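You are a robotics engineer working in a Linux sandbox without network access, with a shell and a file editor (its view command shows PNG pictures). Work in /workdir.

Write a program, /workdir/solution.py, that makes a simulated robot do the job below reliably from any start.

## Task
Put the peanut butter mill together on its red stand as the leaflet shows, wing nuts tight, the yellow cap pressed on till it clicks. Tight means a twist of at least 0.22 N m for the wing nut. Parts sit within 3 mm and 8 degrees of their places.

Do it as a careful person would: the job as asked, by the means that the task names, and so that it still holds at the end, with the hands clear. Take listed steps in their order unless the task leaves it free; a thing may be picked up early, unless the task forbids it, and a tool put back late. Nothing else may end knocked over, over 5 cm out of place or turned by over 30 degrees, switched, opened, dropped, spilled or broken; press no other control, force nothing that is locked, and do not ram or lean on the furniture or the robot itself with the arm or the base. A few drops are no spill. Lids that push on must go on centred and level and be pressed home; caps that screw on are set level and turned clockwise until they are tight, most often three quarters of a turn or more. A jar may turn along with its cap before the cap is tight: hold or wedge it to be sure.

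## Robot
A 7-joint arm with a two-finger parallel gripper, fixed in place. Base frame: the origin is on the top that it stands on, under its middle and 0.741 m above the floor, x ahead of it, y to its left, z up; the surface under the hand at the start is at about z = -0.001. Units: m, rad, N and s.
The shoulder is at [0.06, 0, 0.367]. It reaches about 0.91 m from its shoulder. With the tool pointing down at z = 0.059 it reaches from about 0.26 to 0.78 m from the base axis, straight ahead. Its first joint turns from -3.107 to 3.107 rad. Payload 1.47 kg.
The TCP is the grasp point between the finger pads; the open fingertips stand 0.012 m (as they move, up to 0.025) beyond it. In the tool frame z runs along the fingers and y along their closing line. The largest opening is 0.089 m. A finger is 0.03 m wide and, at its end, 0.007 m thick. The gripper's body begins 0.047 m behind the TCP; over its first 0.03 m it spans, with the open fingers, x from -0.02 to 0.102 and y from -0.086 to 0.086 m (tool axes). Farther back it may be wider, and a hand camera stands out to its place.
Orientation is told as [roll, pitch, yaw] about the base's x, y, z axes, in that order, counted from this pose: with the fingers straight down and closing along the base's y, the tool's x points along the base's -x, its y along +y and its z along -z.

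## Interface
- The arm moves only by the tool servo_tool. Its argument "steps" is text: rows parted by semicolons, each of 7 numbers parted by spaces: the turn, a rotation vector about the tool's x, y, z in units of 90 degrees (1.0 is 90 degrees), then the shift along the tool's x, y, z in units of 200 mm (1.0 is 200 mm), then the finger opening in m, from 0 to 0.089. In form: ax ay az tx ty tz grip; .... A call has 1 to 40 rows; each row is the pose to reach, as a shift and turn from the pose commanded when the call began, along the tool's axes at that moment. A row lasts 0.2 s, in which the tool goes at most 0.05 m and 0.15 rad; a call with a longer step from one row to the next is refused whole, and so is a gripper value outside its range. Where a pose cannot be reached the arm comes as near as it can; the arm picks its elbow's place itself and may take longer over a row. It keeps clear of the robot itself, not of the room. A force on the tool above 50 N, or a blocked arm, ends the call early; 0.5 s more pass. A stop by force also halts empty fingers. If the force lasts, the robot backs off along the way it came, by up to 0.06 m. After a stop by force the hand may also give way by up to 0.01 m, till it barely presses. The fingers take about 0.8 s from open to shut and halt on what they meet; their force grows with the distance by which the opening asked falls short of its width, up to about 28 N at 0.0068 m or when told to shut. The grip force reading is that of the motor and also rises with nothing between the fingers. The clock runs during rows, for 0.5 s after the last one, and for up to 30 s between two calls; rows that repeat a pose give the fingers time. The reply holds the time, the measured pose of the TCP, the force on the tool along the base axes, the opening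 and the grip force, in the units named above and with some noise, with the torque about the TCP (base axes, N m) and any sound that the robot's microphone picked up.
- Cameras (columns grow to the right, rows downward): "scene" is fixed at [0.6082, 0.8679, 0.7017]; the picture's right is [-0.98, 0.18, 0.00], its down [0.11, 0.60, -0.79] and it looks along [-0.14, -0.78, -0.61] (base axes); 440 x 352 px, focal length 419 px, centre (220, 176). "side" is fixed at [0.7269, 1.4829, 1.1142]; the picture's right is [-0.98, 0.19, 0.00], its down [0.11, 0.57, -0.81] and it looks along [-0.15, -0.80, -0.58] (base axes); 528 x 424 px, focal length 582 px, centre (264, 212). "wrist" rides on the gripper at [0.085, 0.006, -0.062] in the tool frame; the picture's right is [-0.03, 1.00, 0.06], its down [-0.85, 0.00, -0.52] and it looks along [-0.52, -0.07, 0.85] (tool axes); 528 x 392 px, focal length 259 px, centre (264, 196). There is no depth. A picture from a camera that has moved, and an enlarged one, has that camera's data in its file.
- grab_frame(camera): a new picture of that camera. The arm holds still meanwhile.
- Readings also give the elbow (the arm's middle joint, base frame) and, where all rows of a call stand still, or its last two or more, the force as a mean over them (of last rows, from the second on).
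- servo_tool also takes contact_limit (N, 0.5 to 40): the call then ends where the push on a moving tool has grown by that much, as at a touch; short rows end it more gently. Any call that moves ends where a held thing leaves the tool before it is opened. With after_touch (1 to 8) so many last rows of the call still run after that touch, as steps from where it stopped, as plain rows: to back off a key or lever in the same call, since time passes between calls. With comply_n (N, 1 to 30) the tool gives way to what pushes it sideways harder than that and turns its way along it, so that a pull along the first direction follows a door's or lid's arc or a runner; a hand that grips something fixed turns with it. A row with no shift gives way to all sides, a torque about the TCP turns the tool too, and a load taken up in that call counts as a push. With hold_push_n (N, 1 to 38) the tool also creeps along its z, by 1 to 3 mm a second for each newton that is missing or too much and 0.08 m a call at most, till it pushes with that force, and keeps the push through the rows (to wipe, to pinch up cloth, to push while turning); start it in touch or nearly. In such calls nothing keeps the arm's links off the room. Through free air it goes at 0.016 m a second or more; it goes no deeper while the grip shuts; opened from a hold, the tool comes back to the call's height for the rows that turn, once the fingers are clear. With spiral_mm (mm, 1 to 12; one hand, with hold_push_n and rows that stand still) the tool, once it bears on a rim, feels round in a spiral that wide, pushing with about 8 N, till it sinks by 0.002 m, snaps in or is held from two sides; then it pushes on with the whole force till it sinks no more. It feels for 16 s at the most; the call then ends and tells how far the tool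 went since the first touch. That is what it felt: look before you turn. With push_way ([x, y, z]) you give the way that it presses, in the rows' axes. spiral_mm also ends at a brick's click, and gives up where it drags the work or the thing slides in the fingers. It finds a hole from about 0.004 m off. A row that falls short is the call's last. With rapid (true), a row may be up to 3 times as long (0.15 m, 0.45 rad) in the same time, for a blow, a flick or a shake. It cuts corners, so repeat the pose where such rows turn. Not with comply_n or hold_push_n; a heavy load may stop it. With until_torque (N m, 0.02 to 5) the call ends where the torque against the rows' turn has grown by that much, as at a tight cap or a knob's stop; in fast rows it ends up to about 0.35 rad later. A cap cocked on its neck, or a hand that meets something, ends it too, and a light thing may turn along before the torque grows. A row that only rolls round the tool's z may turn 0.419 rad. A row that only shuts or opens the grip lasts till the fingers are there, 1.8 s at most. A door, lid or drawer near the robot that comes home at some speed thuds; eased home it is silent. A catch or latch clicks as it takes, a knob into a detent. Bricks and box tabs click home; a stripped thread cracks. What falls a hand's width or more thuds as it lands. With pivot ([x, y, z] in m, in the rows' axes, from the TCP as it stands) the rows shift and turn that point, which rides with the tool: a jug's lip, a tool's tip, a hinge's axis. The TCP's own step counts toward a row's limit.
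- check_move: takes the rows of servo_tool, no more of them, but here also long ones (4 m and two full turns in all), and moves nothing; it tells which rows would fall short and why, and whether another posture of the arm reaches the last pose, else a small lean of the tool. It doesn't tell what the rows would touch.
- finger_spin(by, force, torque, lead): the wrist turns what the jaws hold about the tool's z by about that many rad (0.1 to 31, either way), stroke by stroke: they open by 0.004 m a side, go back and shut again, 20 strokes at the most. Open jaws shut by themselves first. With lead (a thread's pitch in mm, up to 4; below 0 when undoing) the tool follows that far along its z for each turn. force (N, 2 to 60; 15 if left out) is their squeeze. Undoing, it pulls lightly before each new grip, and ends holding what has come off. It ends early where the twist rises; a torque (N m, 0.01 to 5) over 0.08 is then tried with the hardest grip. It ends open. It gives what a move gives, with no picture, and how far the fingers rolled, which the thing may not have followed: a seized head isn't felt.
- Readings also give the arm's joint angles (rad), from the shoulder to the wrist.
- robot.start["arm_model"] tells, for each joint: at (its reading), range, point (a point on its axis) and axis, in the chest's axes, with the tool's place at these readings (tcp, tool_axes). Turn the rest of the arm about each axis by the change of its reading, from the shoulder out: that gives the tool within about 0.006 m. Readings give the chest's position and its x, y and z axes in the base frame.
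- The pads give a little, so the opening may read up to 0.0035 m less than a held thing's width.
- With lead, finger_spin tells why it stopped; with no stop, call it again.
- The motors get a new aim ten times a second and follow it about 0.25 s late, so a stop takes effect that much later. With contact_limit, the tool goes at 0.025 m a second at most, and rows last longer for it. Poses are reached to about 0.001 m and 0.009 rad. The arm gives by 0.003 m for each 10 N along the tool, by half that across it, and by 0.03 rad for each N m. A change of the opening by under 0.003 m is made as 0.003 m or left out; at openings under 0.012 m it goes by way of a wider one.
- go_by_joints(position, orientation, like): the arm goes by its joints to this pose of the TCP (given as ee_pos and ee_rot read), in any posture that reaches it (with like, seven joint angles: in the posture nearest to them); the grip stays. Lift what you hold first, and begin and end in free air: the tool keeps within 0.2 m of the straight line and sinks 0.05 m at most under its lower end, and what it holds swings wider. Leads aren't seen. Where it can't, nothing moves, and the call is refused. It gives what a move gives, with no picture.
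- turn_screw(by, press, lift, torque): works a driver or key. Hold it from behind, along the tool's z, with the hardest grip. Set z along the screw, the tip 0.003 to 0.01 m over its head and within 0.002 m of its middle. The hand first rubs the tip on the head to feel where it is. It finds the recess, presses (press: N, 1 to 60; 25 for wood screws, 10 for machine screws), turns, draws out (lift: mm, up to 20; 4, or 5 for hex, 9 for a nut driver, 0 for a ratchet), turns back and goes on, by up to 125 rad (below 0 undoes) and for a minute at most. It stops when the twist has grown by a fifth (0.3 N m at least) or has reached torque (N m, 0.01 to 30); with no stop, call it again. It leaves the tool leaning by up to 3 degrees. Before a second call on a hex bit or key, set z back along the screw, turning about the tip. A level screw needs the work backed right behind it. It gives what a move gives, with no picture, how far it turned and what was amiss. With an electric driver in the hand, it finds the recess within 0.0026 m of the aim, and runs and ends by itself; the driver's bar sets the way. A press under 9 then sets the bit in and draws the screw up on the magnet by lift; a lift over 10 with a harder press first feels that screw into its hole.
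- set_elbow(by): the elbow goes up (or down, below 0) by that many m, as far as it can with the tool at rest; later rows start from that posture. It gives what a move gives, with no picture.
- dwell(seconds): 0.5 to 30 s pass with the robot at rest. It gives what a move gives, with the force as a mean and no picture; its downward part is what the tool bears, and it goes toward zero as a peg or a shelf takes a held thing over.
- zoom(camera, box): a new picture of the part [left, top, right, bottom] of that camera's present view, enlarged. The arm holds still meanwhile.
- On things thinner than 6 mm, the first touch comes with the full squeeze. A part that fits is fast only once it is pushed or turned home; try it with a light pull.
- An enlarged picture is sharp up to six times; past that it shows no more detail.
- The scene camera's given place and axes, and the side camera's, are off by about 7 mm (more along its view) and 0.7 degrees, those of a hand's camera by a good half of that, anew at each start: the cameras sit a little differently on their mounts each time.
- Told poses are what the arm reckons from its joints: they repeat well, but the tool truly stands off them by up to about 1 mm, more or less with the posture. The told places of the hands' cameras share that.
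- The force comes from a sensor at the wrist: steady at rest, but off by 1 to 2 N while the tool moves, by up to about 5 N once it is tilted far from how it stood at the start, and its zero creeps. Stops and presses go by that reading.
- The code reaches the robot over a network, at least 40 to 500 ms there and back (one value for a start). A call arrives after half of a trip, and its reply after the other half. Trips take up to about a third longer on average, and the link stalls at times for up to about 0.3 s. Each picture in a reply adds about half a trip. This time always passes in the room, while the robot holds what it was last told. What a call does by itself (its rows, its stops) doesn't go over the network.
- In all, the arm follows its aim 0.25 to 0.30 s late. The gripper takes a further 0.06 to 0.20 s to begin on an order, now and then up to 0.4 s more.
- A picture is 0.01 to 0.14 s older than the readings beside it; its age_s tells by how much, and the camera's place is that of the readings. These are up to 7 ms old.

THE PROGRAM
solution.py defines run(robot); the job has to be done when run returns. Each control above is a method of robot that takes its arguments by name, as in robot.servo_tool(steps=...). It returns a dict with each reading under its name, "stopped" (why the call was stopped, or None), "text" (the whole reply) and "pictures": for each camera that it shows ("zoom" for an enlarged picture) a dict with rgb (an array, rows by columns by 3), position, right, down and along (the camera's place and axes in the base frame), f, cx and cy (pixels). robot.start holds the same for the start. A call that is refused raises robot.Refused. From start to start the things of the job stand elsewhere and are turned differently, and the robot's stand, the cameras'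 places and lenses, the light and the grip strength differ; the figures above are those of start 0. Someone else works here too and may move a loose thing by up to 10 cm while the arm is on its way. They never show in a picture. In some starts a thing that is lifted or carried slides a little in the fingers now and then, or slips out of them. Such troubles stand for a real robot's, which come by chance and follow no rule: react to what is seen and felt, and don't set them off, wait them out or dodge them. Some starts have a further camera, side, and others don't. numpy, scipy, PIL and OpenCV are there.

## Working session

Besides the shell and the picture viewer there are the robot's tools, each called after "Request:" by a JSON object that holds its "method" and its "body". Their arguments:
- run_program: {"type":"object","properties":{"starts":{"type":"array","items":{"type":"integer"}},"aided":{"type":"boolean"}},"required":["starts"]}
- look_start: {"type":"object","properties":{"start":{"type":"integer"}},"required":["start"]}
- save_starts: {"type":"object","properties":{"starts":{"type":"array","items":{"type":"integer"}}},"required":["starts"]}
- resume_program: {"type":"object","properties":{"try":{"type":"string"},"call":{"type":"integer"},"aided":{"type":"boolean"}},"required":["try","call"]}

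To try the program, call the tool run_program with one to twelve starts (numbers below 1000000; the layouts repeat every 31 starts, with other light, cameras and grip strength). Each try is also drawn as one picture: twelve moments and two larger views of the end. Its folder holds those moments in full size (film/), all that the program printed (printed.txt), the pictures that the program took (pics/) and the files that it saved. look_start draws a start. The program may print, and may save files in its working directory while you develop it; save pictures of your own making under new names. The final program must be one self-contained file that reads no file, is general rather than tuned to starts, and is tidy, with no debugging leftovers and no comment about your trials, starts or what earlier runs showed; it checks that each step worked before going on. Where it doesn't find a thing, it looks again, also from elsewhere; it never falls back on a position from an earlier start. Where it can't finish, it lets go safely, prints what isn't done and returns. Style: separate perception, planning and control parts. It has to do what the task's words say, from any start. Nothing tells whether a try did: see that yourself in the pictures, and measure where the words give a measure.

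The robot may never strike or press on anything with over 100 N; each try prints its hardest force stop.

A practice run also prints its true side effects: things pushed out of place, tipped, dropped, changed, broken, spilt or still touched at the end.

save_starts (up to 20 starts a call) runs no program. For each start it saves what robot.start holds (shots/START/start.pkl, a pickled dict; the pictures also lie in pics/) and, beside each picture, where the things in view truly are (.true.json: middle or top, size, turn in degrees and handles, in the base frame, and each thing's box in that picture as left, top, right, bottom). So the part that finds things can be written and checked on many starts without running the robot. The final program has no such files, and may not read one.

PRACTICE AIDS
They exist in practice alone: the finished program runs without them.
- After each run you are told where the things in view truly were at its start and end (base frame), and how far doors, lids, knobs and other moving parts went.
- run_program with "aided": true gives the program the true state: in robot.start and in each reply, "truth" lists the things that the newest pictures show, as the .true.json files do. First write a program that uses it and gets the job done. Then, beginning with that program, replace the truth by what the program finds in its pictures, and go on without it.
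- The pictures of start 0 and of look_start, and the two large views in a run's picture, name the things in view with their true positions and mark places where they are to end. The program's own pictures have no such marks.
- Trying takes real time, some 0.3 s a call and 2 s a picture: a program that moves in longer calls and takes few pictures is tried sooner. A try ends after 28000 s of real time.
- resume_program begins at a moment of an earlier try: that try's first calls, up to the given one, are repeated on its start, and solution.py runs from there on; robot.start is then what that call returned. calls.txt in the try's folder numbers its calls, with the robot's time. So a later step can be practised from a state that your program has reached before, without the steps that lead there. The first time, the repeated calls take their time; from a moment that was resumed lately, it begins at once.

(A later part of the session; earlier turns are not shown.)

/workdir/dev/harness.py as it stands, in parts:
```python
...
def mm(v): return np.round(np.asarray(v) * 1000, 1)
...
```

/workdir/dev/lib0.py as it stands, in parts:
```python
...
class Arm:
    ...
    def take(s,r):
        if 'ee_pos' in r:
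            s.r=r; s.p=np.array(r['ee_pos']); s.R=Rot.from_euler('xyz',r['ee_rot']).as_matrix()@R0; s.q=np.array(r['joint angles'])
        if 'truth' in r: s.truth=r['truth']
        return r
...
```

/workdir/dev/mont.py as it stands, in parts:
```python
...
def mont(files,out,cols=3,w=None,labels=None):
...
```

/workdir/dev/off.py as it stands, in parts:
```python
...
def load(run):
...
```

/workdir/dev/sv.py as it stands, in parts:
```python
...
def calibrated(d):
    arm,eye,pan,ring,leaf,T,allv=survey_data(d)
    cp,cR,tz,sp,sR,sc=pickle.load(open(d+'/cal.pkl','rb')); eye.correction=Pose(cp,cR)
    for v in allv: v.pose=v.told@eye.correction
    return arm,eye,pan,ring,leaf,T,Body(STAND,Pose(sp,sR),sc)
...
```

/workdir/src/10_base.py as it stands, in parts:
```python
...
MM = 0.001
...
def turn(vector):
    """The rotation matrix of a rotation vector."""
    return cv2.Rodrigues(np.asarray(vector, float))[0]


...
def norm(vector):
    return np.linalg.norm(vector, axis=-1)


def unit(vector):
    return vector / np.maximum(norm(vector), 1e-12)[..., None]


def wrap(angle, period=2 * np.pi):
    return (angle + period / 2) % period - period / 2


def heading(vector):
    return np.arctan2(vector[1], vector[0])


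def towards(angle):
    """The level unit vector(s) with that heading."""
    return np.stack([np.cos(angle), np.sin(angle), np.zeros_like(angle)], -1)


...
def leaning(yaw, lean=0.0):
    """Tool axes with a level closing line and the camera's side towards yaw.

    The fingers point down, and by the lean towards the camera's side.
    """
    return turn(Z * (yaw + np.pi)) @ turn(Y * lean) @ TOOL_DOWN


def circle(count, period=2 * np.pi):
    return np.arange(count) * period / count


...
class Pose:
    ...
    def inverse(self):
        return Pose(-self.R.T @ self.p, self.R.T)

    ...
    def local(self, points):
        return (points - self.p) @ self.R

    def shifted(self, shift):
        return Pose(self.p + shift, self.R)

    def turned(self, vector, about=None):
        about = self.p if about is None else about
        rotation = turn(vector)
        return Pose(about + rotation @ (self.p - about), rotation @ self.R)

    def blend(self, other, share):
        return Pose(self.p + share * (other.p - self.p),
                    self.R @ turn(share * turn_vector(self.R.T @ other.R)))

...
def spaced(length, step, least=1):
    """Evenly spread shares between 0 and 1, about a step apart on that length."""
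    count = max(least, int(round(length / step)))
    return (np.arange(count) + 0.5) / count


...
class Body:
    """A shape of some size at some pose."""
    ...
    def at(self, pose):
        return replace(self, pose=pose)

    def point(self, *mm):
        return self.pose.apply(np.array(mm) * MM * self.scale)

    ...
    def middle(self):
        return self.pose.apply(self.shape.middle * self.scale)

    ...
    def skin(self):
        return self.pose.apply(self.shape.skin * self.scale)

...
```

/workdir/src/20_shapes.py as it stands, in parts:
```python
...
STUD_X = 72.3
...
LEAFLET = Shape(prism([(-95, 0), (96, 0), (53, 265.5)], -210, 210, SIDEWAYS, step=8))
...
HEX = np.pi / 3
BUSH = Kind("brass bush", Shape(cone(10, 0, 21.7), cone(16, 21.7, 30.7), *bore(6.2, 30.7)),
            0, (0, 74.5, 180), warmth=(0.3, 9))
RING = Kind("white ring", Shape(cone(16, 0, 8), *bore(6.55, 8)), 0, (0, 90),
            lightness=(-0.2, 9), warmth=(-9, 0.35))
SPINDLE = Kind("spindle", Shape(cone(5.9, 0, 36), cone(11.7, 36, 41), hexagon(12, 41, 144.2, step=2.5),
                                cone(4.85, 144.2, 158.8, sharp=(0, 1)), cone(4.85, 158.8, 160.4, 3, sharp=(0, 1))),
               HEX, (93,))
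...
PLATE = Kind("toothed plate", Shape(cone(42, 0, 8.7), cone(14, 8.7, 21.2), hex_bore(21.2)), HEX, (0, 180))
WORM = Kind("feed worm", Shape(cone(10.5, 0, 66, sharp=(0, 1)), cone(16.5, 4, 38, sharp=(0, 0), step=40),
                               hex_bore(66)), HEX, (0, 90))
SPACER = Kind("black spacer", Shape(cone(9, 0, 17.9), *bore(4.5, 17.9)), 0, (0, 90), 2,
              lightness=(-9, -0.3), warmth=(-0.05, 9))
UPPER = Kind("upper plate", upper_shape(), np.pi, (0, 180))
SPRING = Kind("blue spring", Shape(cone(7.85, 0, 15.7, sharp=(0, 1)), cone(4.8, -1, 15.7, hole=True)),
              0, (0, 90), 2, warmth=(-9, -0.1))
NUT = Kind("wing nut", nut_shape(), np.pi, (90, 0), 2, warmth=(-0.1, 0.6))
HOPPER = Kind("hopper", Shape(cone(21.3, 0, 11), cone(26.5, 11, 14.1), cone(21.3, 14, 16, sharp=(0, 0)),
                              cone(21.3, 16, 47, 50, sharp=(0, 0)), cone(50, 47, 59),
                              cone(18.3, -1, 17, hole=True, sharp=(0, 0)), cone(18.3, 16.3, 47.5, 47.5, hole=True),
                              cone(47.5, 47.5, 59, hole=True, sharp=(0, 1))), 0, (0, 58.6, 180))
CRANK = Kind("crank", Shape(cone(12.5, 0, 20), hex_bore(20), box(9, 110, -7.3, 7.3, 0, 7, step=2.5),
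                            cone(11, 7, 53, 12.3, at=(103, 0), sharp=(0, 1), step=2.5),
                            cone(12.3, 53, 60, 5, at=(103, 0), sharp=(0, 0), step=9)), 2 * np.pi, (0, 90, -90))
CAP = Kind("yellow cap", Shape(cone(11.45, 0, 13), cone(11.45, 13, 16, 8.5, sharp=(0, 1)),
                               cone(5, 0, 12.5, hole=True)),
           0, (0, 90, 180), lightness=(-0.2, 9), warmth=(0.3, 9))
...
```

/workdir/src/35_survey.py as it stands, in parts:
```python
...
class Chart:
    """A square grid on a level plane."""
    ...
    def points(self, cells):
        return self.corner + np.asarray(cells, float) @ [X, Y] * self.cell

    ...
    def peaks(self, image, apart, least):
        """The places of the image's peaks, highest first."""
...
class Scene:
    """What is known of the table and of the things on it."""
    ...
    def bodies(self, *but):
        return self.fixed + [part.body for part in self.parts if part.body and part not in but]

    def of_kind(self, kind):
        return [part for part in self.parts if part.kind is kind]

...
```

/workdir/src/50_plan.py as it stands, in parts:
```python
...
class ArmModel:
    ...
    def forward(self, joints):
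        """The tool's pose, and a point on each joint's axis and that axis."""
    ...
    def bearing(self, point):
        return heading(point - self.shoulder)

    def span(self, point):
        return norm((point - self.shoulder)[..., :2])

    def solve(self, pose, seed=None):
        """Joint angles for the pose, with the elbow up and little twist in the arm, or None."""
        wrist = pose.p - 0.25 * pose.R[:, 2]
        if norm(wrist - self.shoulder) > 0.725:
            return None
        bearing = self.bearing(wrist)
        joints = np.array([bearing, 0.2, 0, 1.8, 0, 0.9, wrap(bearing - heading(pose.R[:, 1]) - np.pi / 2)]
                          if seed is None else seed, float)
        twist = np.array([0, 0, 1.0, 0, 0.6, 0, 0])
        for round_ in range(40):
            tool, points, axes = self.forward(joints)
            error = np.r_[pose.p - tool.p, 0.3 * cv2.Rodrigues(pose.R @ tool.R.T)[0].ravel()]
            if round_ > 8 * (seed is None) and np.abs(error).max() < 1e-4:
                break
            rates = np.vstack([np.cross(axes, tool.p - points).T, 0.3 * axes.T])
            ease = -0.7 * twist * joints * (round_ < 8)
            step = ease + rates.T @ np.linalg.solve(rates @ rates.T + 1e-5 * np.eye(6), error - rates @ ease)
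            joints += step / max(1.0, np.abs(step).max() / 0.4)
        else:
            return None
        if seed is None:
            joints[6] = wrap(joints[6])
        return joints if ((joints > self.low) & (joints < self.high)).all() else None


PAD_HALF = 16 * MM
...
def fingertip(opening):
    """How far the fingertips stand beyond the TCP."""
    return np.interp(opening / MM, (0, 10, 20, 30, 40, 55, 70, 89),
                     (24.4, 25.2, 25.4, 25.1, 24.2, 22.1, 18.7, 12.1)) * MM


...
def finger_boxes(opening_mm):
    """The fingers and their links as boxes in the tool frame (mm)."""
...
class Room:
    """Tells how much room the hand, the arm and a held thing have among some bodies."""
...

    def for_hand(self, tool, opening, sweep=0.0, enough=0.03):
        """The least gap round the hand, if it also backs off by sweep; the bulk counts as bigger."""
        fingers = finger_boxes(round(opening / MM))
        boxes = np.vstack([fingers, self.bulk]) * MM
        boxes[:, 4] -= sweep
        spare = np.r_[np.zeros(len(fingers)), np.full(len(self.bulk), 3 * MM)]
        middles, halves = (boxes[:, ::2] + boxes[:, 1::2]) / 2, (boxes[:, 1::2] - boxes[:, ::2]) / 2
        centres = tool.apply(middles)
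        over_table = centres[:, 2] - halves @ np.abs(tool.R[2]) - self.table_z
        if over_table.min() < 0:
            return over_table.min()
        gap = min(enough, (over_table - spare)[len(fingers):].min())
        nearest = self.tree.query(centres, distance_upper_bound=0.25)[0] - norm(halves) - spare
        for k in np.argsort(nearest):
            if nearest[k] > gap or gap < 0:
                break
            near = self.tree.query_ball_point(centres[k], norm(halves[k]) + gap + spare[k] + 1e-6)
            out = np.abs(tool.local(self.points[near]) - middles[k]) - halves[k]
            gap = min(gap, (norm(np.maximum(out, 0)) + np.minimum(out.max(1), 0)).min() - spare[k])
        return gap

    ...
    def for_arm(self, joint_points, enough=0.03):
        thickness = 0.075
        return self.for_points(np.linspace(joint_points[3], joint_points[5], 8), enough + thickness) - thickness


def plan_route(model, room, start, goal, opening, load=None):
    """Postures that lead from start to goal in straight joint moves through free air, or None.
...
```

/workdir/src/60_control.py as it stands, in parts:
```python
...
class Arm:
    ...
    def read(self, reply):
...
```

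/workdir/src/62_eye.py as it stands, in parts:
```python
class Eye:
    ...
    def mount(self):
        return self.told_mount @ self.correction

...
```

```bash
cd /workdir && cat dev/build.sh dev/harness.py dev/off.py dev/sv.py dev/e6.py
```

```text
#!/bin/bash
# build.sh            -> final solution.py ;  build.sh dev/x.py -> src + harness + x
cd /workdir
if [ $# = 0 ]; then cat src/*.py > solution.py; else cat src/*.py > solution.py; printf '\nfinal_run = globals().get("run")\n' >> solution.py; cat dev/harness.py "$@" >> solution.py; fi
python3 -m py_compile solution.py && wc -l solution.py
# ---------------------------------------------------------------- dev harness
import pickle, time, traceback, sys, os
np.set_printoptions(precision=2, suppress=True, linewidth=220)
OUT = None
def P(*a):
    print(*a, file=OUT, flush=True)
def mm(v): return np.round(np.asarray(v) * 1000, 1)
class Recorder:
    def __init__(s, robot):
        global OUT
        OUT = open('out.txt', 'w')
        s.robot = robot; s.start = robot.start; s.Refused = robot.Refused; s.n = 0
        s.file = open('rec.pkl', 'wb'); s.keep('start', {}, robot.start); s.truth = robot.start.get('truth'); s.t0 = time.time(); s.time = 0
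    def keep(s, name, kw, r):
        if isinstance(r, dict):
            r = dict(r); r['pictures'] = {k: {**p, 'rgb': cv2.imencode('.png', p['rgb'])[1]} for k, p in (r.get('pictures') or {}).items()}
        pickle.dump((name, kw, r), s.file); s.file.flush()
    def __getattr__(s, name):
        def call(**kw):
            s.n += 1
            try: r = getattr(s.robot, name)(**kw)
            except s.Refused as e:
                s.keep(name, kw, str(e)); P(f'  [{s.n}] REFUSED', name, str(e)[:200]); raise
            s.keep(name, kw, r); s.last = r
            if r.get('truth') is not None: s.truth = r['truth']
            opts = {k: v for k, v in kw.items() if k not in ('steps', 'position', 'orientation', 'like', 'box', 'camera')}
            if 'ee_pos' in r and name not in ('zoom', 'grab_frame'):
                s.time = r['time_s']
                extra = [l for l in r['text'].splitlines() if l.strip() and not l.startswith(('time_s', 'ee_', 'ft_', 'moment', 'grip_w', 'grasp_f', 'joint a', 'elbow', 'chest', 'mean force', 'truth'))]
                P(f'  [{s.n}] {name[:5]} t{r["time_s"]:.0f}', opts or '', mm(r['ee_pos']), 'F', np.round(r['ft_force'], 1), 'M', np.round(r['moment'], 2), 'w', mm(r['grip_width']), r['grasp_force'], ' | '.join(extra)[:420])
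            else: P(f'  [{s.n}] {name}', r['text'][:200].replace('\n', ' ') if name == 'check_move' else '')
            return r
        return call
def run(robot):
    r = Recorder(robot)
    try: main(r)
    except Exception: P(traceback.format_exc()); print(traceback.format_exc()[-600:])
    print('calls', r.n, 'real', round(time.time() - r.t0), 'cpu', round(time.process_time()), 'sim', r.time)
import glob,pickle,sys,time,os
for _f in sorted(glob.glob('/workdir/src/*.py')): exec(compile(open(_f).read(),_f,'exec'))
sys.path.insert(0,'/workdir/dev'); from mont import mont
np.set_printoptions(precision=2,suppress=True,linewidth=220)
def mm(v): return np.round(np.asarray(v)*1000,1)
def rundir(r): return r if os.path.isdir(str(r)) else glob.glob('/workdir/runs/%03d_*'%int(r))[0]
def load(run):
    out=[]
    with open(rundir(run)+'/rec.pkl','rb') as f:
        while True:
            try: n,kw,r=pickle.load(f)
            except EOFError: break
            if isinstance(r,dict):
                for p in r['pictures'].values(): p['rgb']=cv2.imdecode(p['rgb'],1)
            out.append((n,kw,r))
    return out
class Replay:
    class Refused(Exception): pass
    def __init__(s,rec): s.rec=rec; s.start=rec[0][2]; s.n=0
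    def __getattr__(s,name):
        def call(**kw):
            s.n+=1; n,k,r=s.rec[s.n]
            assert n==name,(s.n,n,name)
            if isinstance(r,str): raise s.Refused(r)
            return r
        return call
def draw(bodies,v,zoom=2,crop=True,others=(),size=500,pad=10):
    im=cv2.resize(v.rgb[...,::-1],None,fx=zoom,fy=zoom,interpolation=cv2.INTER_CUBIC); allp=[]
    for b in bodies:
        l=outline(b,v,[o for o in [*bodies,*others] if o is not b]); Q=(l.pixels+.5)*zoom-.5; allp.append((v.project(b.skin)+.5)*zoom)
        for p in Q: cv2.circle(im,tuple(int(x) for x in np.round(p*16)),12,(0,255,0),-1,cv2.LINE_AA,4)
    if crop:
        Q=np.vstack(allp); c=(Q.min(0)+Q.max(0))/2; h=min(2000,(Q.max(0)-Q.min(0)).max()/2+pad)
        im=cv2.resize(cv2.getRectSubPix(im,(int(2*h),int(2*h)),tuple(map(float,np.clip(c,0,np.array(im.shape[1::-1])-1)))),(size,size))
    return im
exec(open('/workdir/dev/off.py').read())
def survey_data(d):
    rec=load(d); rb=Replay(rec); arm=Arm(rb); eye=Eye(rb,arm); groups=[]
    for n,k,r in rec[1:]:
        if n=='grab_frame': groups.append([eye.view(r['pictures']['wrist'])])
        if n=='zoom': groups[-1].append(eye.view(r['pictures']['zoom']))
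    pan=[g[0] for g in groups if len(g)==1]; ring=[g for g in groups if len(g)==6]; leaf=[g for g in groups if len(g)==2]
    return arm,eye,pan,ring,leaf,pickle.load(open(d+'/truth.pkl','rb')),sum(groups,[])
def calibrated(d):
    arm,eye,pan,ring,leaf,T,allv=survey_data(d)
    cp,cR,tz,sp,sR,sc=pickle.load(open(d+'/cal.pkl','rb')); eye.correction=Pose(cp,cR)
    for v in allv: v.pose=v.told@eye.correction
    return arm,eye,pan,ring,leaf,T,Body(STAND,Pose(sp,sR),sc)
NAMES={'brass bush':BUSH,'white thrust ring':RING,'mill spindle':SPINDLE,'toothed grinding plate':PLATE,'feed worm':WORM,'red upper plate':UPPER,'black spacer':SPACER,'blue spring':SPRING,'steel hopper':HOPPER,'mill crank':CRANK,'wing nut':NUT,'yellow end cap':CAP,'spindle block':BLOCK}
def main(robot):
    arm = Arm(robot); eye = Eye(robot, arm)
    def go(pose):
        q = arm.model.solve(pose)
        return q is not None and arm.swing_to(pose, q)
    T = list(robot.start['truth'])
    def note():
        for t in robot.truth:
            if not any(u['name'] == t['name'] and norm(np.array(u['centre']) - t['centre']) < .01 for u in T): T.append(t)
    views = []
    p0 = arm.tool.p * [1, 1, 0] + 0.42 * Z; az = arm.model.bearing(p0)
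    ds = [-2.36, -0.79, 0.79, 2.36][::-1 if arm.joints[6] < 0 else 1]
    for d in ds:
        if go(Pose(p0, leaning(az + d))): views.append(eye.wide()); note()
        else: P('no pan', d)
    stand = find_stand(views, p0)
    P('stand', stand and (stand.pose.p, np.degrees(stand.pose.yaw), stand.scale, support(stand, views)))
    c = stand.pose.p; az = arm.model.bearing(c)
    assert norm(c - np.mean([t['centre'] for t in T], 0)) < 0.25
    down = np.arctan2(-eye.mount.R[0, 2], eye.mount.R[2, 2])
    for d in np.array([-2.6, -1.57, -0.52, 0.52, 1.57, 2.6])[::-1 if arm.joints[6] < 0 else 1]:
        p = c + 0.2 * towards(az + d) + 0.56 * Z
        ok = False
        for yaw, lean in ((0.6 * d, down), (0.3 * d, down), (0.6 * d, 0.25), (0.3 * d, 0.25), (0.3 * d, 0.8)):
            R = leaning(az + yaw, lean)
            if go(Pose(p - R @ eye.mount.p, R)): ok = True; break
        P('ring', d, ok, yaw, lean)
        if ok: eye.wide(); note(); eye.quarters(); eye.close_up(stand.skin[::20], 0.008); note()
    lf = [t for t in T if t['name'] == 'leaflet']
    if lf:
        L = np.array(lf[0]['centre'])
        if go(Pose(c + 0.33 * Z, leaning(heading(c - L)))) or go(Pose(c + 0.33 * Z, leaning(heading(c - L) + .4))) or go(Pose(c + 0.33 * Z, leaning(heading(c - L) - .4))): eye.wide(); note(); eye.close_up(L, .17)
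    pickle.dump(T, open('truth.pkl', 'wb'))
    C = np.array([t['centre'] for t in T] + [c]); Rr = np.array([max(t['size']) / 2 for t in T] + [.13])
    opts = [c + r * towards(a) for r in (.2, .24, .28) for a in circle(36)]
    opts = [o for o in opts if .3 < arm.model.span(o) < .62 and abs(stand.pose.local(o)[1]) < .16]
    o = max(opts, key=lambda o: (norm((C - o)[:, :2]) - Rr).min()); P('free', (norm((C - o)[:, :2]) - Rr).min())
    if (norm((C - o)[:, :2]) - Rr).min() > .06:
        R = leaning(arm.model.bearing(o)); o[2] = 0
        arm.grip(0.02); go(Pose(o + .33 * Z, R)); arm.move(Pose(o + .04 * Z, R)); arm.feel(Pose(o + .005 * Z, R), 2.5)
        P('touch', mm(arm.tool.p - fingertip(arm.width) * Z), arm.force); arm.move(Pose(o + .1 * Z, R))
```

```bash
cd /workdir && cat dev/t7.py dev/t11.py dev/t13.py; ls runs start0/pics pics | head -80; ls v | head -80; cat dev/mont.py
```

```text
exec(open('dev/sv.py').read())
for d in sorted(glob.glob('runs/'+sys.argv[1]+'*')):
    arm,eye,pan,ring,leaf,T,allv=survey_data(d)
    s=find_stand(pan,arm.tool.p)
    t=time.time(); W=pan+[g[0] for g in ring]; C,tz=calibrate(W,s.pose.p,np.mean([[t['foot_top_z'][1]-t['size'][2],t['centre'][2]-t['size'][2]/2] for t in T if t['tilt']==0 and t['name']!='mill spindle'])); t=time.time()-t
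    M=list(grain_matches(W,Chart(np.r_[s.pose.p[:2],tz],.45,.0015))); e=np.concatenate([norm(a.on_level(p,tz)-b.on_level(q,tz)) for a,p,b,q in M])
    for v in allv: v.pose=v.told@C
    cv=[g[5] for g in ring]; s=s.at(Pose(np.r_[s.pose.p[:2],tz],s.pose.R))
    s=scan([replace(s,scale=k) for k in np.arange(.9,1.04,.02)],cv,.015,.002)[0][1]
    s=refine(s,cv,reach=.003,x=.01,y=.01,yaw=.1,scale=.05)
    s2=refine(s,cv,x=.01,y=.01,z=.01,yaw=.1,scale=.05)
    ind=np.array([refine(s2,[v],x=.01,y=.01).pose.p-s2.pose.p for v in cv])
    touch=[l for l in open(d+'/out.txt') if l.startswith('touch')]
    sp=[t for t in T if t['name']=='mill spindle'][0]
    print(d[5:],'t',mm(C.p),'r',mm(turn_vector(C.R)),'tz',mm(tz),'true',np.mean([t['foot_top_z'][0] for t in T if t is not sp]).round(4)*1000,touch and touch[0].split(']')[0].split()[-1],len(e),(np.median(e)*1000).round(2),'sc %.3f %.3f true %.3f'%(s.scale,s2.scale,sp['size'][2]/.1604),'z',mm(s2.pose.p[2]),'sup %.2f'%support(s2,cv)[0],'scatter',(np.abs(ind).max()*1000).round(2),round(t,1))
    pickle.dump((C.p,C.R,tz,s.pose.p,s.pose.R,s.scale),open(d+'/cal.pkl','wb'))
exec(open('dev/sv.py').read())
for d in sys.argv[1:]:
    arm,eye,pan,ring,leaf,T,s=calibrated(d); lp,lR,ls,E=pickle.load(open(d+'/leaf.pkl','rb'))
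    W=[g[0] for g in ring]; Q=sum([g[1:5] for g in ring],[]); t0=time.time()
    sc=Scene(s,Body(LEAFLET,Pose(lp,lR),ls),W); sc.identify(W,Q,s.pose.p,.55,False); o=[]; t0=time.time()-t0
    for p in sc.parts:
        if not p.body: o.append('MISSING '+p.kind.name); continue
        tt=[t for t in T if NAMES.get(t['name']) is p.kind]
        if not tt: continue
        t=min(tt,key=lambda t:norm((t['centre']-p.body.middle)[:2])); e=norm((t['centre']-p.body.middle)[:2])
        l=likeness(p.kind,p.body,clearest(Q,p.body.middle,sc.bodies(p)),sc.bodies(p))
        dy=np.degrees(wrap(p.body.pose.yaw-np.radians(t['yaw']),min(np.pi,p.kind.period))) if p.kind.period else 0
        if e>.0025 or l<.68 or abs(dy)>5: o.append(f'{p.kind.name} e{e*1000:.1f} y{dy:.0f} l{l:.2f}')
    print(d[5:],round(t0),'; '.join(o))
    pickle.dump([(p.body.pose.p,p.body.pose.R) if p.body else None for p in sc.parts],open(d+'/parts.pkl','wb'))
exec(open('dev/sv.py').read())
C={}; ims=[]
for d in sorted(glob.glob('runs/010*')):
    arm,eye,pan,ring,leaf,T,s=calibrated(d); Q=sum([g[1:5] for g in ring],[]); known=[s,Body(ROBOT_BASE,Pose())]
    for t in T:
        k=NAMES.get(t['name'])
        if k in (WORM,BUSH,RING,NUT,CAP,SPACER,SPRING):
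            p=np.r_[t['centre'][:2],s.pose.p[2]]; vs=clearest(Q,p,known); sc,b=match(k,k.tilts[:1],p,vs,s.scale,known,.003)
            C.setdefault(k.name,[]).append(np.r_[colour(b,vs,known),sc,mm(norm((b.middle-p)[:2])),len(vs)])
            if k is NUT and len(ims)<12: ims+=[draw([b],v,8,size=250,pad=30) for v in vs[:2]]
for k,c in C.items(): print(k,np.min(c,0),np.max(c,0))
L5=pickle.load(open('runs/005_start9/log.pkl','rb'));Cc=Pose(np.array([-0.0031,-0.0019,-0.0014]),turn([0.0081,-0.0035,-0.0028]))
vs=[View(l['pic'],Cc) for l in L5[36:38]]
sc,b=match(NUT,(90,),np.array([.681,.273,-.0084]),vs,.997,[],.003); print(sc,b.pose.p)
b2=refine(b,vs,axes=b.pose.R,x=.01,y=.01,z=.01,roll=.3,pitch=.3,yaw=.3); print(support(b2,vs),mm((b.pose.inverse()@b2.pose).p),turn_vector((b.pose.inverse()@b2.pose).R))
mont(ims,'v/b.png',6); mont([draw([b],v,3) for v in vs]+[vs[1].rgb[...,::-1].copy()],'v/c.png',3,500)
cv2.imwrite('v/a.png',np.vstack([cv2.imread('v/b.png'),cv2.imread('v/c.png')]))
pics:

runs:
003_start5
004_start31
005_start9
006_start9
007_start9
008_start9
009_start0
009_start11
009_start22
009_start25
010_start0
010_start11
010_start12
010_start19
010_start22
010_start23
010_start25
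010_start28
010_start3
010_start4
010_start7
010_start9

start0/pics:
000_scene.json
000_scene.png
000_side.json
000_side.png
000_wrist.json
000_wrist.png
a.png
b.png
c.png
import sys,cv2,numpy as np
def mont(files,out,cols=3,w=None,labels=None):
    ims=[cv2.imread(f) if isinstance(f,str) else f for f in files]
    if w: ims=[cv2.resize(i,(w,int(i.shape[0]*w/i.shape[1])),interpolation=cv2.INTER_AREA if w<i.shape[1] else cv2.INTER_CUBIC) for i in ims]
    H=max(i.shape[0] for i in ims);W=max(i.shape[1] for i in ims)
    rows=(len(ims)+cols-1)//cols
    M=np.zeros((rows*H,cols*W,3),np.uint8)
    for k,i in enumerate(ims):
        M[k//cols*H:k//cols*H+i.shape[0],k%cols*W:k%cols*W+i.shape[1]]=i
        lab=labels[k] if labels else (files[k].split('/')[-1] if isinstance(files[k],str) else str(k))
        cv2.putText(M,str(lab),(k%cols*W+3,k//cols*H+14),0,.5,(0,0,0),3);cv2.putText(M,str(lab),(k%cols*W+3,k//cols*H+14),0,.5,(0,255,255),1)
    cv2.imwrite(out,M)
if __name__=='__main__':
    mont(sys.argv[4:],sys.argv[1],int(sys.argv[2]),int(sys.argv[3]) or None)
```

View /workdir/start0/pics/000_scene.png

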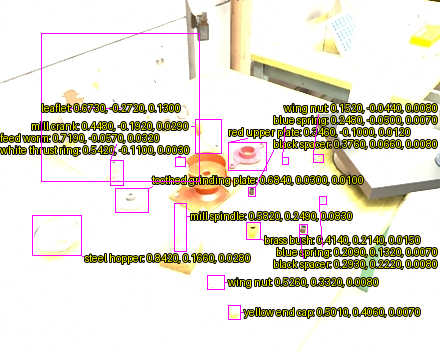

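```bash
cd /workdir && cat > dev/t14.py <<'E'
exec(open('dev/sv.py').read())
arm,eye,pan,ring,leaf,T,s=calibrated('runs/010_start19')
mont([leaf[0][1].rgb[...,::-1].copy(),ring[2][0].rgb[...,::-1].copy(),ring[2][5].rgb[...,::-1].copy(),ring[4][5].rgb[...,::-1].copy()],'v/a.png',2,760)
print(mm(eye.mount.p),eye.mount.R)
E
python3 dev/t14.py
```

```text
[ 94.3   5.7 -63.7] [[ 0.07 -0.88 -0.47]
 [ 1.    0.06  0.03]
 [-0.   -0.47  0.88]]
```

View /workdir/v/a.png

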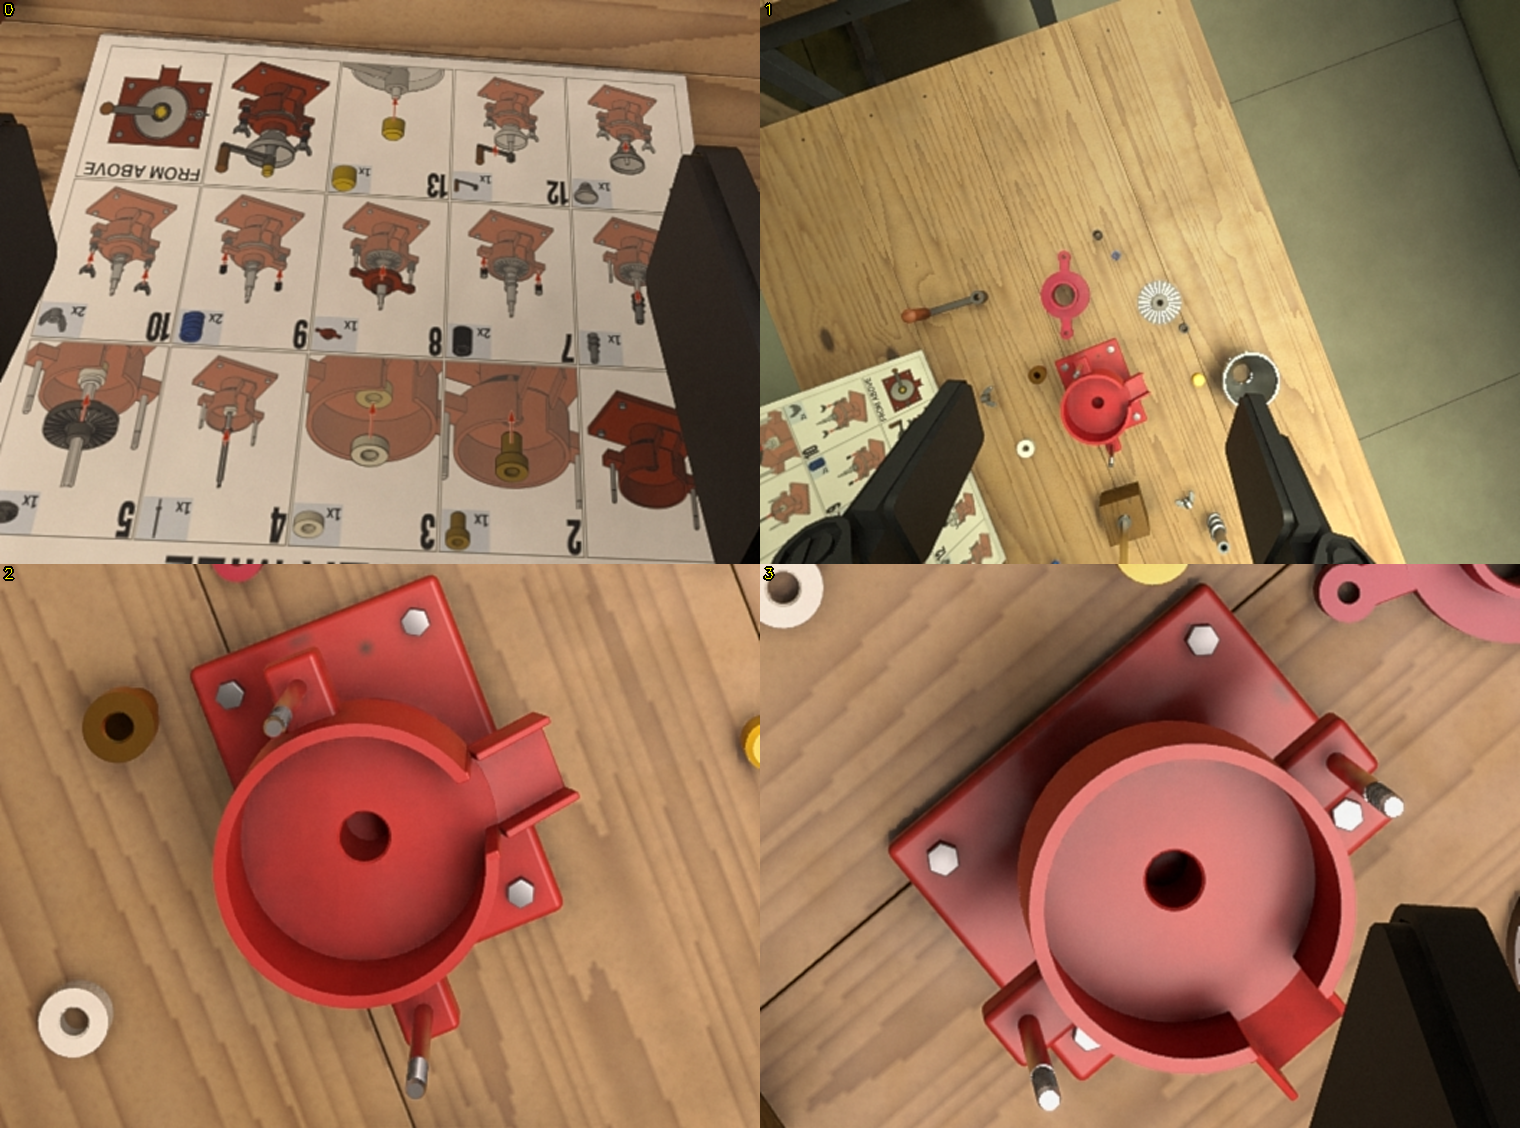

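```bash
cd /workdir && cat > src/52_grasp.py <<'E'
@dataclass(frozen=True)
class Step:
    """A step of the leaflet, in the stand's axes (mm).

    The part goes down at x; its foot first meets the mill at the height entry and ends at seat.
    """
    kind: Kind
    entry: float
    seat: float
    x: float = 0.0


SPINDLE_TOP, STUD_TOP = 207.4, 136.0
STEPS = (Step(BUSH, 66, 44.3), Step(RING, 75, 75), Step(SPINDLE, 83, 47),
         Step(PLATE, SPINDLE_TOP, 88), Step(WORM, SPINDLE_TOP, 109.2),
         Step(SPACER, STUD_TOP, 80, -STUD_X), Step(SPACER, STUD_TOP, 80, STUD_X),
         Step(UPPER, SPINDLE_TOP, 97.9),
         Step(SPRING, STUD_TOP, 106.8, -STUD_X), Step(SPRING, STUD_TOP, 106.8, STUD_X),
         Step(NUT, STUD_TOP, 133, -STUD_X), Step(NUT, STUD_TOP, 133, STUD_X),
         Step(HOPPER, SPINDLE_TOP, 112.3), Step(CRANK, SPINDLE_TOP, 175.2), Step(CAP, SPINDLE_TOP, 195.2))

PAD_SPOTS = np.array(list(itertools.product(np.arange(-14, 14.5), [0], -np.arange(2, 32, 0.4)))) * MM


@dataclass(frozen=True)
class Grip:
    """A way to take a part (mm): the pads lie on two lines along its axis, from low to top.

    The axis is ahead of the lines (towards the camera's side) and aside of them by that much.
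    The camera's side faces any of the yaws, in the part's axes. The pads stay above floor.
    With a lean outside leans, the grip only serves to move the part about on the table.
    """
    width: float
    low: float
    top: float
    floor: float = None
    ahead: float = 0.0
    aside: float = 0.0
    yaws: tuple = tuple(circle(24))
    leans: tuple = (-0.25, 0.85)
    cost: float = 0.0

    def hold(self, body, yaw, axes, table_z):
        """The tool's best pose with these axes, and how firmly it holds (up to 1)."""
        tip = fingertip(self.width * body.scale * MM)
        offset = -self.ahead * towards(yaw) - self.aside * towards(yaw + np.pi / 2)
        top, low = (body.point(*(offset + z * Z)) for z in (self.top, self.low))
        tips = top - PAD_SPOTS @ axes.T
        corners = tips[:, None] + PAD_HALF * np.outer((-1, 1), axes[:, 0])
        clear = (corners[..., 2] > table_z + 1.5 * MM).all(1)
        if axes[:, 2] @ body.pose.R[:, 2] < -0.3:
            clear &= (body.pose.local(corners)[..., 2] > (self.floor or self.low) * body.scale * MM).all(1)
        line = PAD_SPOTS[:, None] + np.outer(spaced(6, 1), (low - top) @ axes)
        inside = np.minimum(PAD_HALF - np.abs(line[..., 0]), -line[..., 2])
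        firmness = np.clip(inside / (3 * MM), 0, 1).mean(1) * clear
        best = (firmness - 8 * np.abs(line[..., 0].mean(1)) + 2 * PAD_SPOTS[:, 2]).argmax()
        return Pose(tips[best] - tip * axes[:, 2], axes), firmness[best]


ACROSS, NO_LEAN = (np.pi / 2, -np.pi / 2), (9, 9)
GRIPS = {
    BUSH: [Grip(32, 23.4, 30.7), Grip(32, 21.7, 30.7, floor=2, leans=NO_LEAN)],
    RING: [Grip(32, 1.5, 8)],
    SPINDLE: [Grip(12, 105, 130, floor=95, yaws=tuple(circle(6) + HEX / 2), leans=(-0.5, 1.2)),
              Grip(12, 70, 90, floor=60, yaws=ACROSS, leans=(0.6, 1.3), cost=1.5)],
    PLATE: [Grip(28, 10.5, 21.2)],
    WORM: [Grip(21, 46, 66, floor=42)],
    SPACER: [Grip(18, 6, 17.9, floor=3, ahead=-7), Grip(18, 6, 17.9, floor=2)],
    UPPER: [Grip(52, 11, 25.4)],
    SPRING: [Grip(15.7, 3, 15.7, floor=2)],
    NUT: [Grip(4, 14.5, 21, yaws=(0, np.pi), leans=(-0.05, 0.05)),
          Grip(37.2, 12.6, 20.3, floor=2, yaws=ACROSS, leans=NO_LEAN, cost=0.3)],
    HOPPER: [Grip(5.3, 48.5, 59, aside=side * 47.35) for side in (-1, 1)],
    CRANK: [Grip(14.6, 1.5, 7, ahead=38, yaws=(np.pi,)), Grip(25, 8.5, 20, cost=1.0)],
    CAP: [Grip(22.9, 3, 13)],
}
LEANS = (0, 0.2, -0.2, 0.4, -0.4, 0.55, 0.67, 0.8, 0.95, 1.1)


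def holds(part, table_z):
    """The ways to hold a resting part: grip, lean against its axis, tool pose and cost."""
    pose = part.body.pose
    for grip in GRIPS[part.kind]:
        for yaw, lean in itertools.product(grip.yaws, LEANS):
            axes = leaning(pose.yaw + yaw, lean)
            own = pose.R.T @ axes
            if abs(own[2, 1]) < 0.1:
                tool, firmness = grip.hold(part.body, yaw, axes, table_z)
                if firmness > 0.15:
                    yield grip, np.arctan2(own[2, 0], -own[2, 2]), tool, grip.cost + 2 * (1 - firmness)


@dataclass
class Access:
    """The tool's poses from a grasp up into free air, and the opening that there is room for."""
    path: list
    opening: float
    cost: float


@dataclass
class Transfer:
    """How a part is taken, and put where the goal is."""
    width: float
    source: Access
    target: Access
    goal: Body
    cost: float


class Planner:
    """Chooses grasps and places for the parts of a scene."""

    def __init__(self, model, scene, camera):
        self.model, self.scene, self.camera = model, scene, camera

    def room(self, *but):
        return Room(self.scene.bodies(*but) + [self.scene.wall], self.scene.table_z, self.camera)

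    def strain(self, tool):
        """A cost for how far the wrist leans and turns."""
        twist = wrap(heading(tool.R[:, 0]) - self.model.bearing(tool.p))
        return 0.6 * abs(tool.R[2, 0]) - 0.2 * tool.R[2, 0] + 0.02 * twist ** 2

    def access(self, room, tool, openings, rise):
        """The best way to a grasp from which the part has to rise straight up, or None."""
        openings = [opening for opening in openings if room.for_hand(tool, opening[0], 1 * MM) > 0.8 * MM]
        joints = self.model.solve(tool) if openings else None
        if joints is None or room.for_arm(self.model.forward(joints)[1]) < 0.01:
            return None
        risen, found = tool.shifted(rise * Z), []
        for way, extra in ((0.06 * Z, 0.0), (0.02 * Z - 0.08 * tool.R[:, 2], 0.1)):
            path = [tool, risen, risen.shifted(way)]
            postures = [self.model.solve(pose) for pose in path[1:]]
            if any(q is None or np.abs(q - joints).max() > 1.0 for q in postures):
                continue
            extra += 0.5 * max(self.model.awkwardness(q) for q in (joints, *postures))
            poses = [a.blend(b, share) for a, b, step in zip(path, path[1:], (0.012, 0.02))
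                     for share in spaced(norm(b.p - a.p), step)]
            for opening, cost in openings:
                gap = min(room.for_hand(pose, opening, 6 * MM) for pose in poses)
                if gap > 1.2 * MM:
                    found.append(Access(path, opening, extra + cost + 1.5 * (1 - gap / (6 * MM)) ** 2))
                    if gap > 5 * MM:
                        return min(found, key=lambda access: access.cost)
        return min(found, key=lambda access: access.cost, default=None)

    def transfer(self, part, goals, rise=0.01, fitting=False):
        """The best transfer of a part to any of the goals (bodies), or None."""
        room, itself = self.room(part), Room([part.body], -1.0, self.camera)
        lift = 0.045 if part.kind is SPINDLE else 0.01
        known, options, best = {}, [], None

        def access(tool, openings, height):
            key = (*np.round(np.r_[tool.p, tool.R.ravel()], 4), *openings)
            if key not in known:
                known[key] = self.access(room, tool, openings, height)
            return known[key]

        @lru_cache(maxsize=None)
        def openings(tool, width):
            return [(width + spare, cost) for spare, cost in ((16 * MM, 0.0), (7 * MM, 0.4))
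                    if itself.for_hand(tool, width + spare, 1 * MM) > 0.5 * MM]

        for grip, lean, tool, cost in holds(part, self.scene.table_z):
            if not fitting or grip.leans[0] <= lean <= grip.leans[1]:
                hold, cost = part.body.pose.inverse() @ tool, cost + self.strain(tool)
                options += [(cost + self.strain(end), grip.width * part.body.scale * MM, tool, end, goal)
                            for goal in goals for end in [goal.pose @ hold] if end.R[2, 2] < -0.3]
        for cost, width, tool, end, goal in sorted(options, key=lambda option: option[0]):
            if best and cost > best.cost - 0.1:
                break
            source = access(tool, openings(tool, width), lift)
            target = source and access(end, [(width + 7 * MM, 0.0)], rise)
            if target and (not best or cost + source.cost + target.cost < best.cost):
                best = Transfer(width, source, target, goal, cost + source.cost + target.cost)
        return best

    def seat(self, step):
        """The step's part as it sits in the end."""
        stand, spindle = self.scene.stand, self.scene.of_kind(SPINDLE)[0].body
        yaw = stand.pose.yaw
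        if step.kind in (PLATE, WORM, CRANK):
            yaw += wrap(spindle.pose.yaw - yaw, HEX)
        return Body(step.kind.shape, Pose(stand.point(step.x, 0, step.seat), turn(Z * yaw)), stand.scale)

    def to_seat(self, part, step):
        seat = self.seat(step)
        count = round(2 * np.pi / step.kind.period) if step.kind.period and step.kind is not NUT else 24
        goals = [seat.at(seat.pose.turned(Z * yaw)) for yaw in circle(count)]
        return self.transfer(part, goals, (step.entry - step.seat + 10) * MM, fitting=True)

    def free_spots(self, part):
        """Roomy places on the table within easy reach, the best first."""
        scene = self.scene
        chart = Chart(scene.stand.pose.p, 0.45, 0.015)
        places = chart.points(np.dstack(np.meshgrid(*[np.arange(chart.count)] * 2)))
        things = np.vstack([body.skin[::4, :2] for body in scene.bodies(part)])
        sides = unit(np.roll(scene.corners, -1, 0) - scene.corners)
        inward = np.cross(Z, sides) * np.sign(np.cross(sides[0], sides[1])[2])
        inside = ((places[..., None, :] - scene.corners) * inward).sum(-1).min(-1)
        merit = (np.minimum(cKDTree(things).query(places[..., :2])[0], 0.13)
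                 - 0.2 * np.abs(self.model.span(places) - 0.47) - 0.05 * norm(places - part.body.middle))
        usable = ((inside > 0.12) & (np.abs(self.model.span(places) - 0.47) < 0.17)
                  & (scene.wall.pose.local(places)[..., 1] < -0.08))
        return list(itertools.islice(chart.peaks(np.where(usable, merit, -1), 0.08, -0.5), 4))

    def to_table(self, part):
        """A transfer that leaves the part more upright, or where it is easier to take."""
        kind, tilt = part.kind, np.arctan2(part.body.pose.R[2, 1], part.body.pose.R[2, 2])
        spots = self.free_spots(part)

        def resting(spot, angle):
            return [kind.resting(spot, turn(Z * yaw) @ turn(X * angle), part.body.scale) for yaw in circle(24)]

        def righting(body, places):
            with_body = replace(part, body=body)
            angles = sorted(a for a in np.radians(kind.tilts) if abs(a) < abs(tilt) - 0.3)
            plans = (self.transfer(with_body, resting(spot, a)) for a in angles for spot in places)
            return next(filter(None, plans), None)

        body, part.body = part.body, part.body
        plan = righting(part.body, spots[:2])
        for spot in spots:
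            if not plan:
                goals = resting(spot, tilt)
                if 0.3 < abs(tilt) < 2.8:
                    goals = [goal for goal in goals if self.can_right(part, goal)]
                plan = self.transfer(part, goals)
        return plan
E
python3 - <<'E'
import re
p='/workdir/src/52_grasp.py'; s=open(p).read()
i=s.index('    def to_table(self, part):')
s=s[:i]+'''    def to_table(self, part):
        """A transfer that leaves the part more upright, or else where it is easier to take."""
        tilt = np.arctan2(*part.body.pose.R[2, 1:])
        spots, room = self.free_spots(part), self.room(part)

        def resting(spot, angle):
            return [part.kind.resting(spot, turn(Z * yaw) @ turn(X * angle), part.body.scale) for yaw in circle(24)]

        def is_handy(body):
            """Whether the hand gets at the top of a lying body."""
            axes = leaning(heading(-body.pose.R[:, 2]), max(LEANS))
            tool = Pose(np.r_[body.middle[:2], self.scene.table_z + 0.017] - 0.025 * axes[:, 2], axes)
            access = self.access(room, tool, [(0.06, 0.0)], 0.01)
            return access and access.cost + self.strain(tool) < 0.8

        for angle in sorted(a for a in np.radians(part.kind.tilts) if abs(a) < abs(tilt) - 0.3):
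            for spot in spots:
                plan = self.transfer(part, resting(spot, angle))
                if plan:
                    return plan
        for spot in spots:
            plan = self.transfer(part, [b for b in resting(spot, tilt) if abs(np.sin(tilt)) < 0.3 or is_handy(b)])
            if plan:
                return plan
        return None


'''
open(p,'w').write(s)
p='/workdir/src/50_plan.py'; s=open(p).read()
s=s.replace('''    def for_hand(self, tool, opening, sweep=0.0, enough=0.03):
        """The least gap round the hand, if it also backs off by sweep; the bulk counts as bigger."""''','''    def for_hand(self, tool, opening, enough=0.03):
        """The least gap round the hand; its bulk counts as a little bigger."""''').replace("        boxes[:, 4] -= sweep\n","")
s=s.replace('''    def solve(self, pose, seed=None):''','''    def awkwardness(self, joints):
        """Grows from 0 to 1 as a joint nears its limit or the wrist straightens."""
        slack = min((joints - self.low).min(), (self.high - joints).min(), abs(joints[5]))
        return max(0.0, 1 - slack / 0.3)

    def solve(self, pose, seed=None):''')
open(p,'w').write(s)
E
cat > dev/t15.py <<'E'
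# offline planner test over all layouts, from truth
exec(open('dev/sv.py').read())
def scene_of(d):
    arm,eye,pan,ring,leaf,T,s=calibrated(d); lp,lR,ls,E=pickle.load(open(d+'/leaf.pkl','rb'))
    sc=Scene(s,Body(LEAFLET,Pose(lp,lR),ls),[g[0] for g in ring])
    for p,q in zip(sc.parts,pickle.load(open(d+'/parts.pkl','rb'))): p.body=Body(p.kind.shape,Pose(*q),sc.scale)
    return arm,eye,sc
def desc(pl,t):
    f=lambda a:'l%.2f y%d c%.1f'%(np.arctan2(a.path[0].R[2,0],-a.path[0].R[2,2]),np.degrees(wrap(heading(a.path[0].R[:,0])-pl.model.bearing(a.path[0].p))),a.cost)
    return f'[{f(t.source)} > {f(t.target)} ={t.cost:.1f}]'
if __name__=='__main__':
  for d in sys.argv[1:]:
    arm,eye,sc=scene_of(d); pl=Planner(arm.model,sc,eye.mount); out=[]; q=arm.model.home; T0=time.time()
    for st in STEPS:
        part=[p for p in sc.of_kind(st.kind) if not p.fitted][0]; o=''; t0=time.time()
        for k in range(4):
            t=pl.to_seat(part,st); fin=bool(t)
            t=t or pl.to_table(part)
            if not t: o+=' NONE'; break
            o+=desc(pl,t)
            q1=arm.model.solve(t.source.path[-1]); r1=plan_route(arm.model,pl.room(),q,q1,t.source.opening)
            q=arm.model.solve(t.target.path[-1]); r2=plan_route(arm.model,pl.room(part),q1,q,t.width,part.body.at(t.source.path[0].inverse()@part.body.pose))
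            if not(r1 and r2): o+=' NOROUTE%d%d'%(bool(r1),bool(r2))
            part.body=t.goal
            if fin: break
        else: o+=' LOOP'
        part.body=pl.seat(st); part.fitted=True
        if os.environ.get('V') or 'NO' in o or 'LOOP' in o or k>(st.kind is NUT)*2 or t.cost>2.5: out.append(f'  {st.kind.name} {o} {time.time()-t0:.0f}s')
    print(d,round(time.time()-T0),'s\n'+'\n'.join(out))
E
V=1 OMP_NUM_THREADS=1 python3 dev/t15.py runs/010_start19
```

```text
runs/010_start19 38 s
  brass bush [l0.00 y11 c0.0 > l0.00 y-4 c0.1 =0.1][l0.00 y-4 c0.1 > l0.00 y-4 c0.1 =0.2][l0.00 y-4 c0.1 > l0.00 y-4 c0.1 =0.2][l0.00 y-4 c0.1 > l0.00 y-4 c0.1 =0.2] LOOP 11s
  white ring [l0.00 y0 c0.1 > l0.00 y0 c0.2 =0.8][l0.00 y0 c0.2 > l0.00 y0 c0.2 =0.9][l0.00 y0 c0.2 > l0.00 y0 c0.2 =0.9][l0.00 y0 c0.2 > l0.00 y0 c0.2 =0.9] LOOP 13s
  spindle [l0.00 y0 c0.3 > l0.00 y-23 c0.0 =0.3] 0s
  toothed plate [l0.80 y13 c0.0 > l0.80 y37 c0.1 =1.2] 1s
  feed worm [l-0.20 y-5 c0.1 > l-0.20 y21 c0.0 =0.5] 2s
  black spacer [l0.80 y56 c0.0 > l0.80 y8 c0.4 =1.0] 1s
  black spacer [l0.00 y-6 c0.0 > l0.00 y5 c0.0 =0.0] 0s
  upper plate [l0.67 y-59 c0.0 > l0.67 y-38 c0.1 =1.1] 1s
  blue spring [l0.00 y-2 c0.4 > l0.00 y-7 c0.0 =0.5] 1s
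  blue spring [l0.00 y-1 c0.1 > l0.00 y5 c0.0 =0.3] 0s
  wing nut [l-0.20 y38 c0.2 > l-0.20 y-48 c0.0 =0.8][l1.10 y132 c0.3 > l-0.47 y-4 c0.0 =2.4][l0.00 y85 c0.1 > l0.00 y-7 c0.0 =0.7] 1s
  wing nut [l0.00 y69 c0.0 > l0.00 y86 c0.2 =0.6][l1.10 y88 c0.3 > l-0.47 y-4 c0.0 =2.3][l0.00 y85 c0.1 > l0.00 y5 c0.0 =0.7] 1s
  hopper  NONE 3s
  crank [l0.00 y34 c0.2 > l0.00 y-38 c0.0 =1.5] 0s
  yellow cap [l0.00 y-2 c0.0 > l0.00 y6 c0.0 =0.4] 0s
```

```bash
cd /workdir && cat > dev/t16.py <<'E'
__name__='x'; exec(open('dev/t15.py').read())
arm,eye,sc=scene_of('runs/010_start19'); pl=Planner(arm.model,sc,eye.mount)
def worst(room,tool,op):
    boxes=np.vstack([finger_boxes(round(op/MM)),room.bulk])*MM; L=tool.local(room.points); o=[]
    for k,b in enumerate(boxes):
        out=np.abs(L-(b[::2]+b[1::2])/2)-(b[1::2]-b[::2])/2; d=norm(np.maximum(out,0))+np.minimum(out.max(1),0); o.append((d.min(),k,room.points[d.argmin()]))
    return min(o,key=lambda x:x[0])
for st in (STEPS[0],STEPS[12]):
    part=sc.of_kind(st.kind)[0]; seat=pl.seat(st); room=pl.room(part); me=Room([part.body],-1.,eye.mount)
    for g,l,tool,c in list(holds(part,sc.table_z))[:30:10]:
        end=seat.pose@part.body.pose.inverse()@tool; w=g.width*MM*sc.scale+.007
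        a=worst(room,end,w); b=worst(me,tool,w)
        print(st.kind.name,l,c,mm(a[0]),a[1],mm(sc.stand.pose.local(a[2])/sc.scale),'self',mm(b[0]),b[1],mm(part.body.pose.local(b[2])/sc.scale),pl.access(room,end,[(w,0)],.03))
E
python3 dev/t16.py | cut -c1-200 | grep -v '^  '
```

```text
brass bush 0.0 0.4536191514692778 -3.6 0 [ 10.6 -23.7  96. ] self 3.4 5 [-1.  16.  24.7] None
brass bush 0.0 0.4536191514692778 -3.7 5 [-18.1  19.5  96. ] self 3.4 5 [-4.9 15.2 24.7] None
brass bush 0.0 0.453619151469278 -3.7 5 [-21.3  15.   96. ] self 3.4 5 [-8.6 13.5 24.7] None
hopper 0.0 0.36621015630922726 60.9 0 [-15.6  33.7  96. ] self -3.6 0 [-10.   37.2  59. ] Access(path=[Pose(p=array([ 0.53, -0.01,  0.17]), R=array([[ 1.  ,  0.01,  0.  ],
hopper 0.0 0.3662101563092277 53.6 0 [-68.8   2.  135. ] self -3.3 0 [ 2.  38.4 59. ] Access(path=[Pose(p=array([ 0.52, -0.01,  0.17]), R=array([[ 0.96,  0.27,  0.  ],
hopper 0.0 0.36621015630922726 46.1 0 [-68.8   2.  135. ] self -3.6 0 [-27.2  27.2  59. ] Access(path=[Pose(p=array([ 0.51, -0.01,  0.17]), R=array([[ 0.86,  0.51,  0.  ],
```

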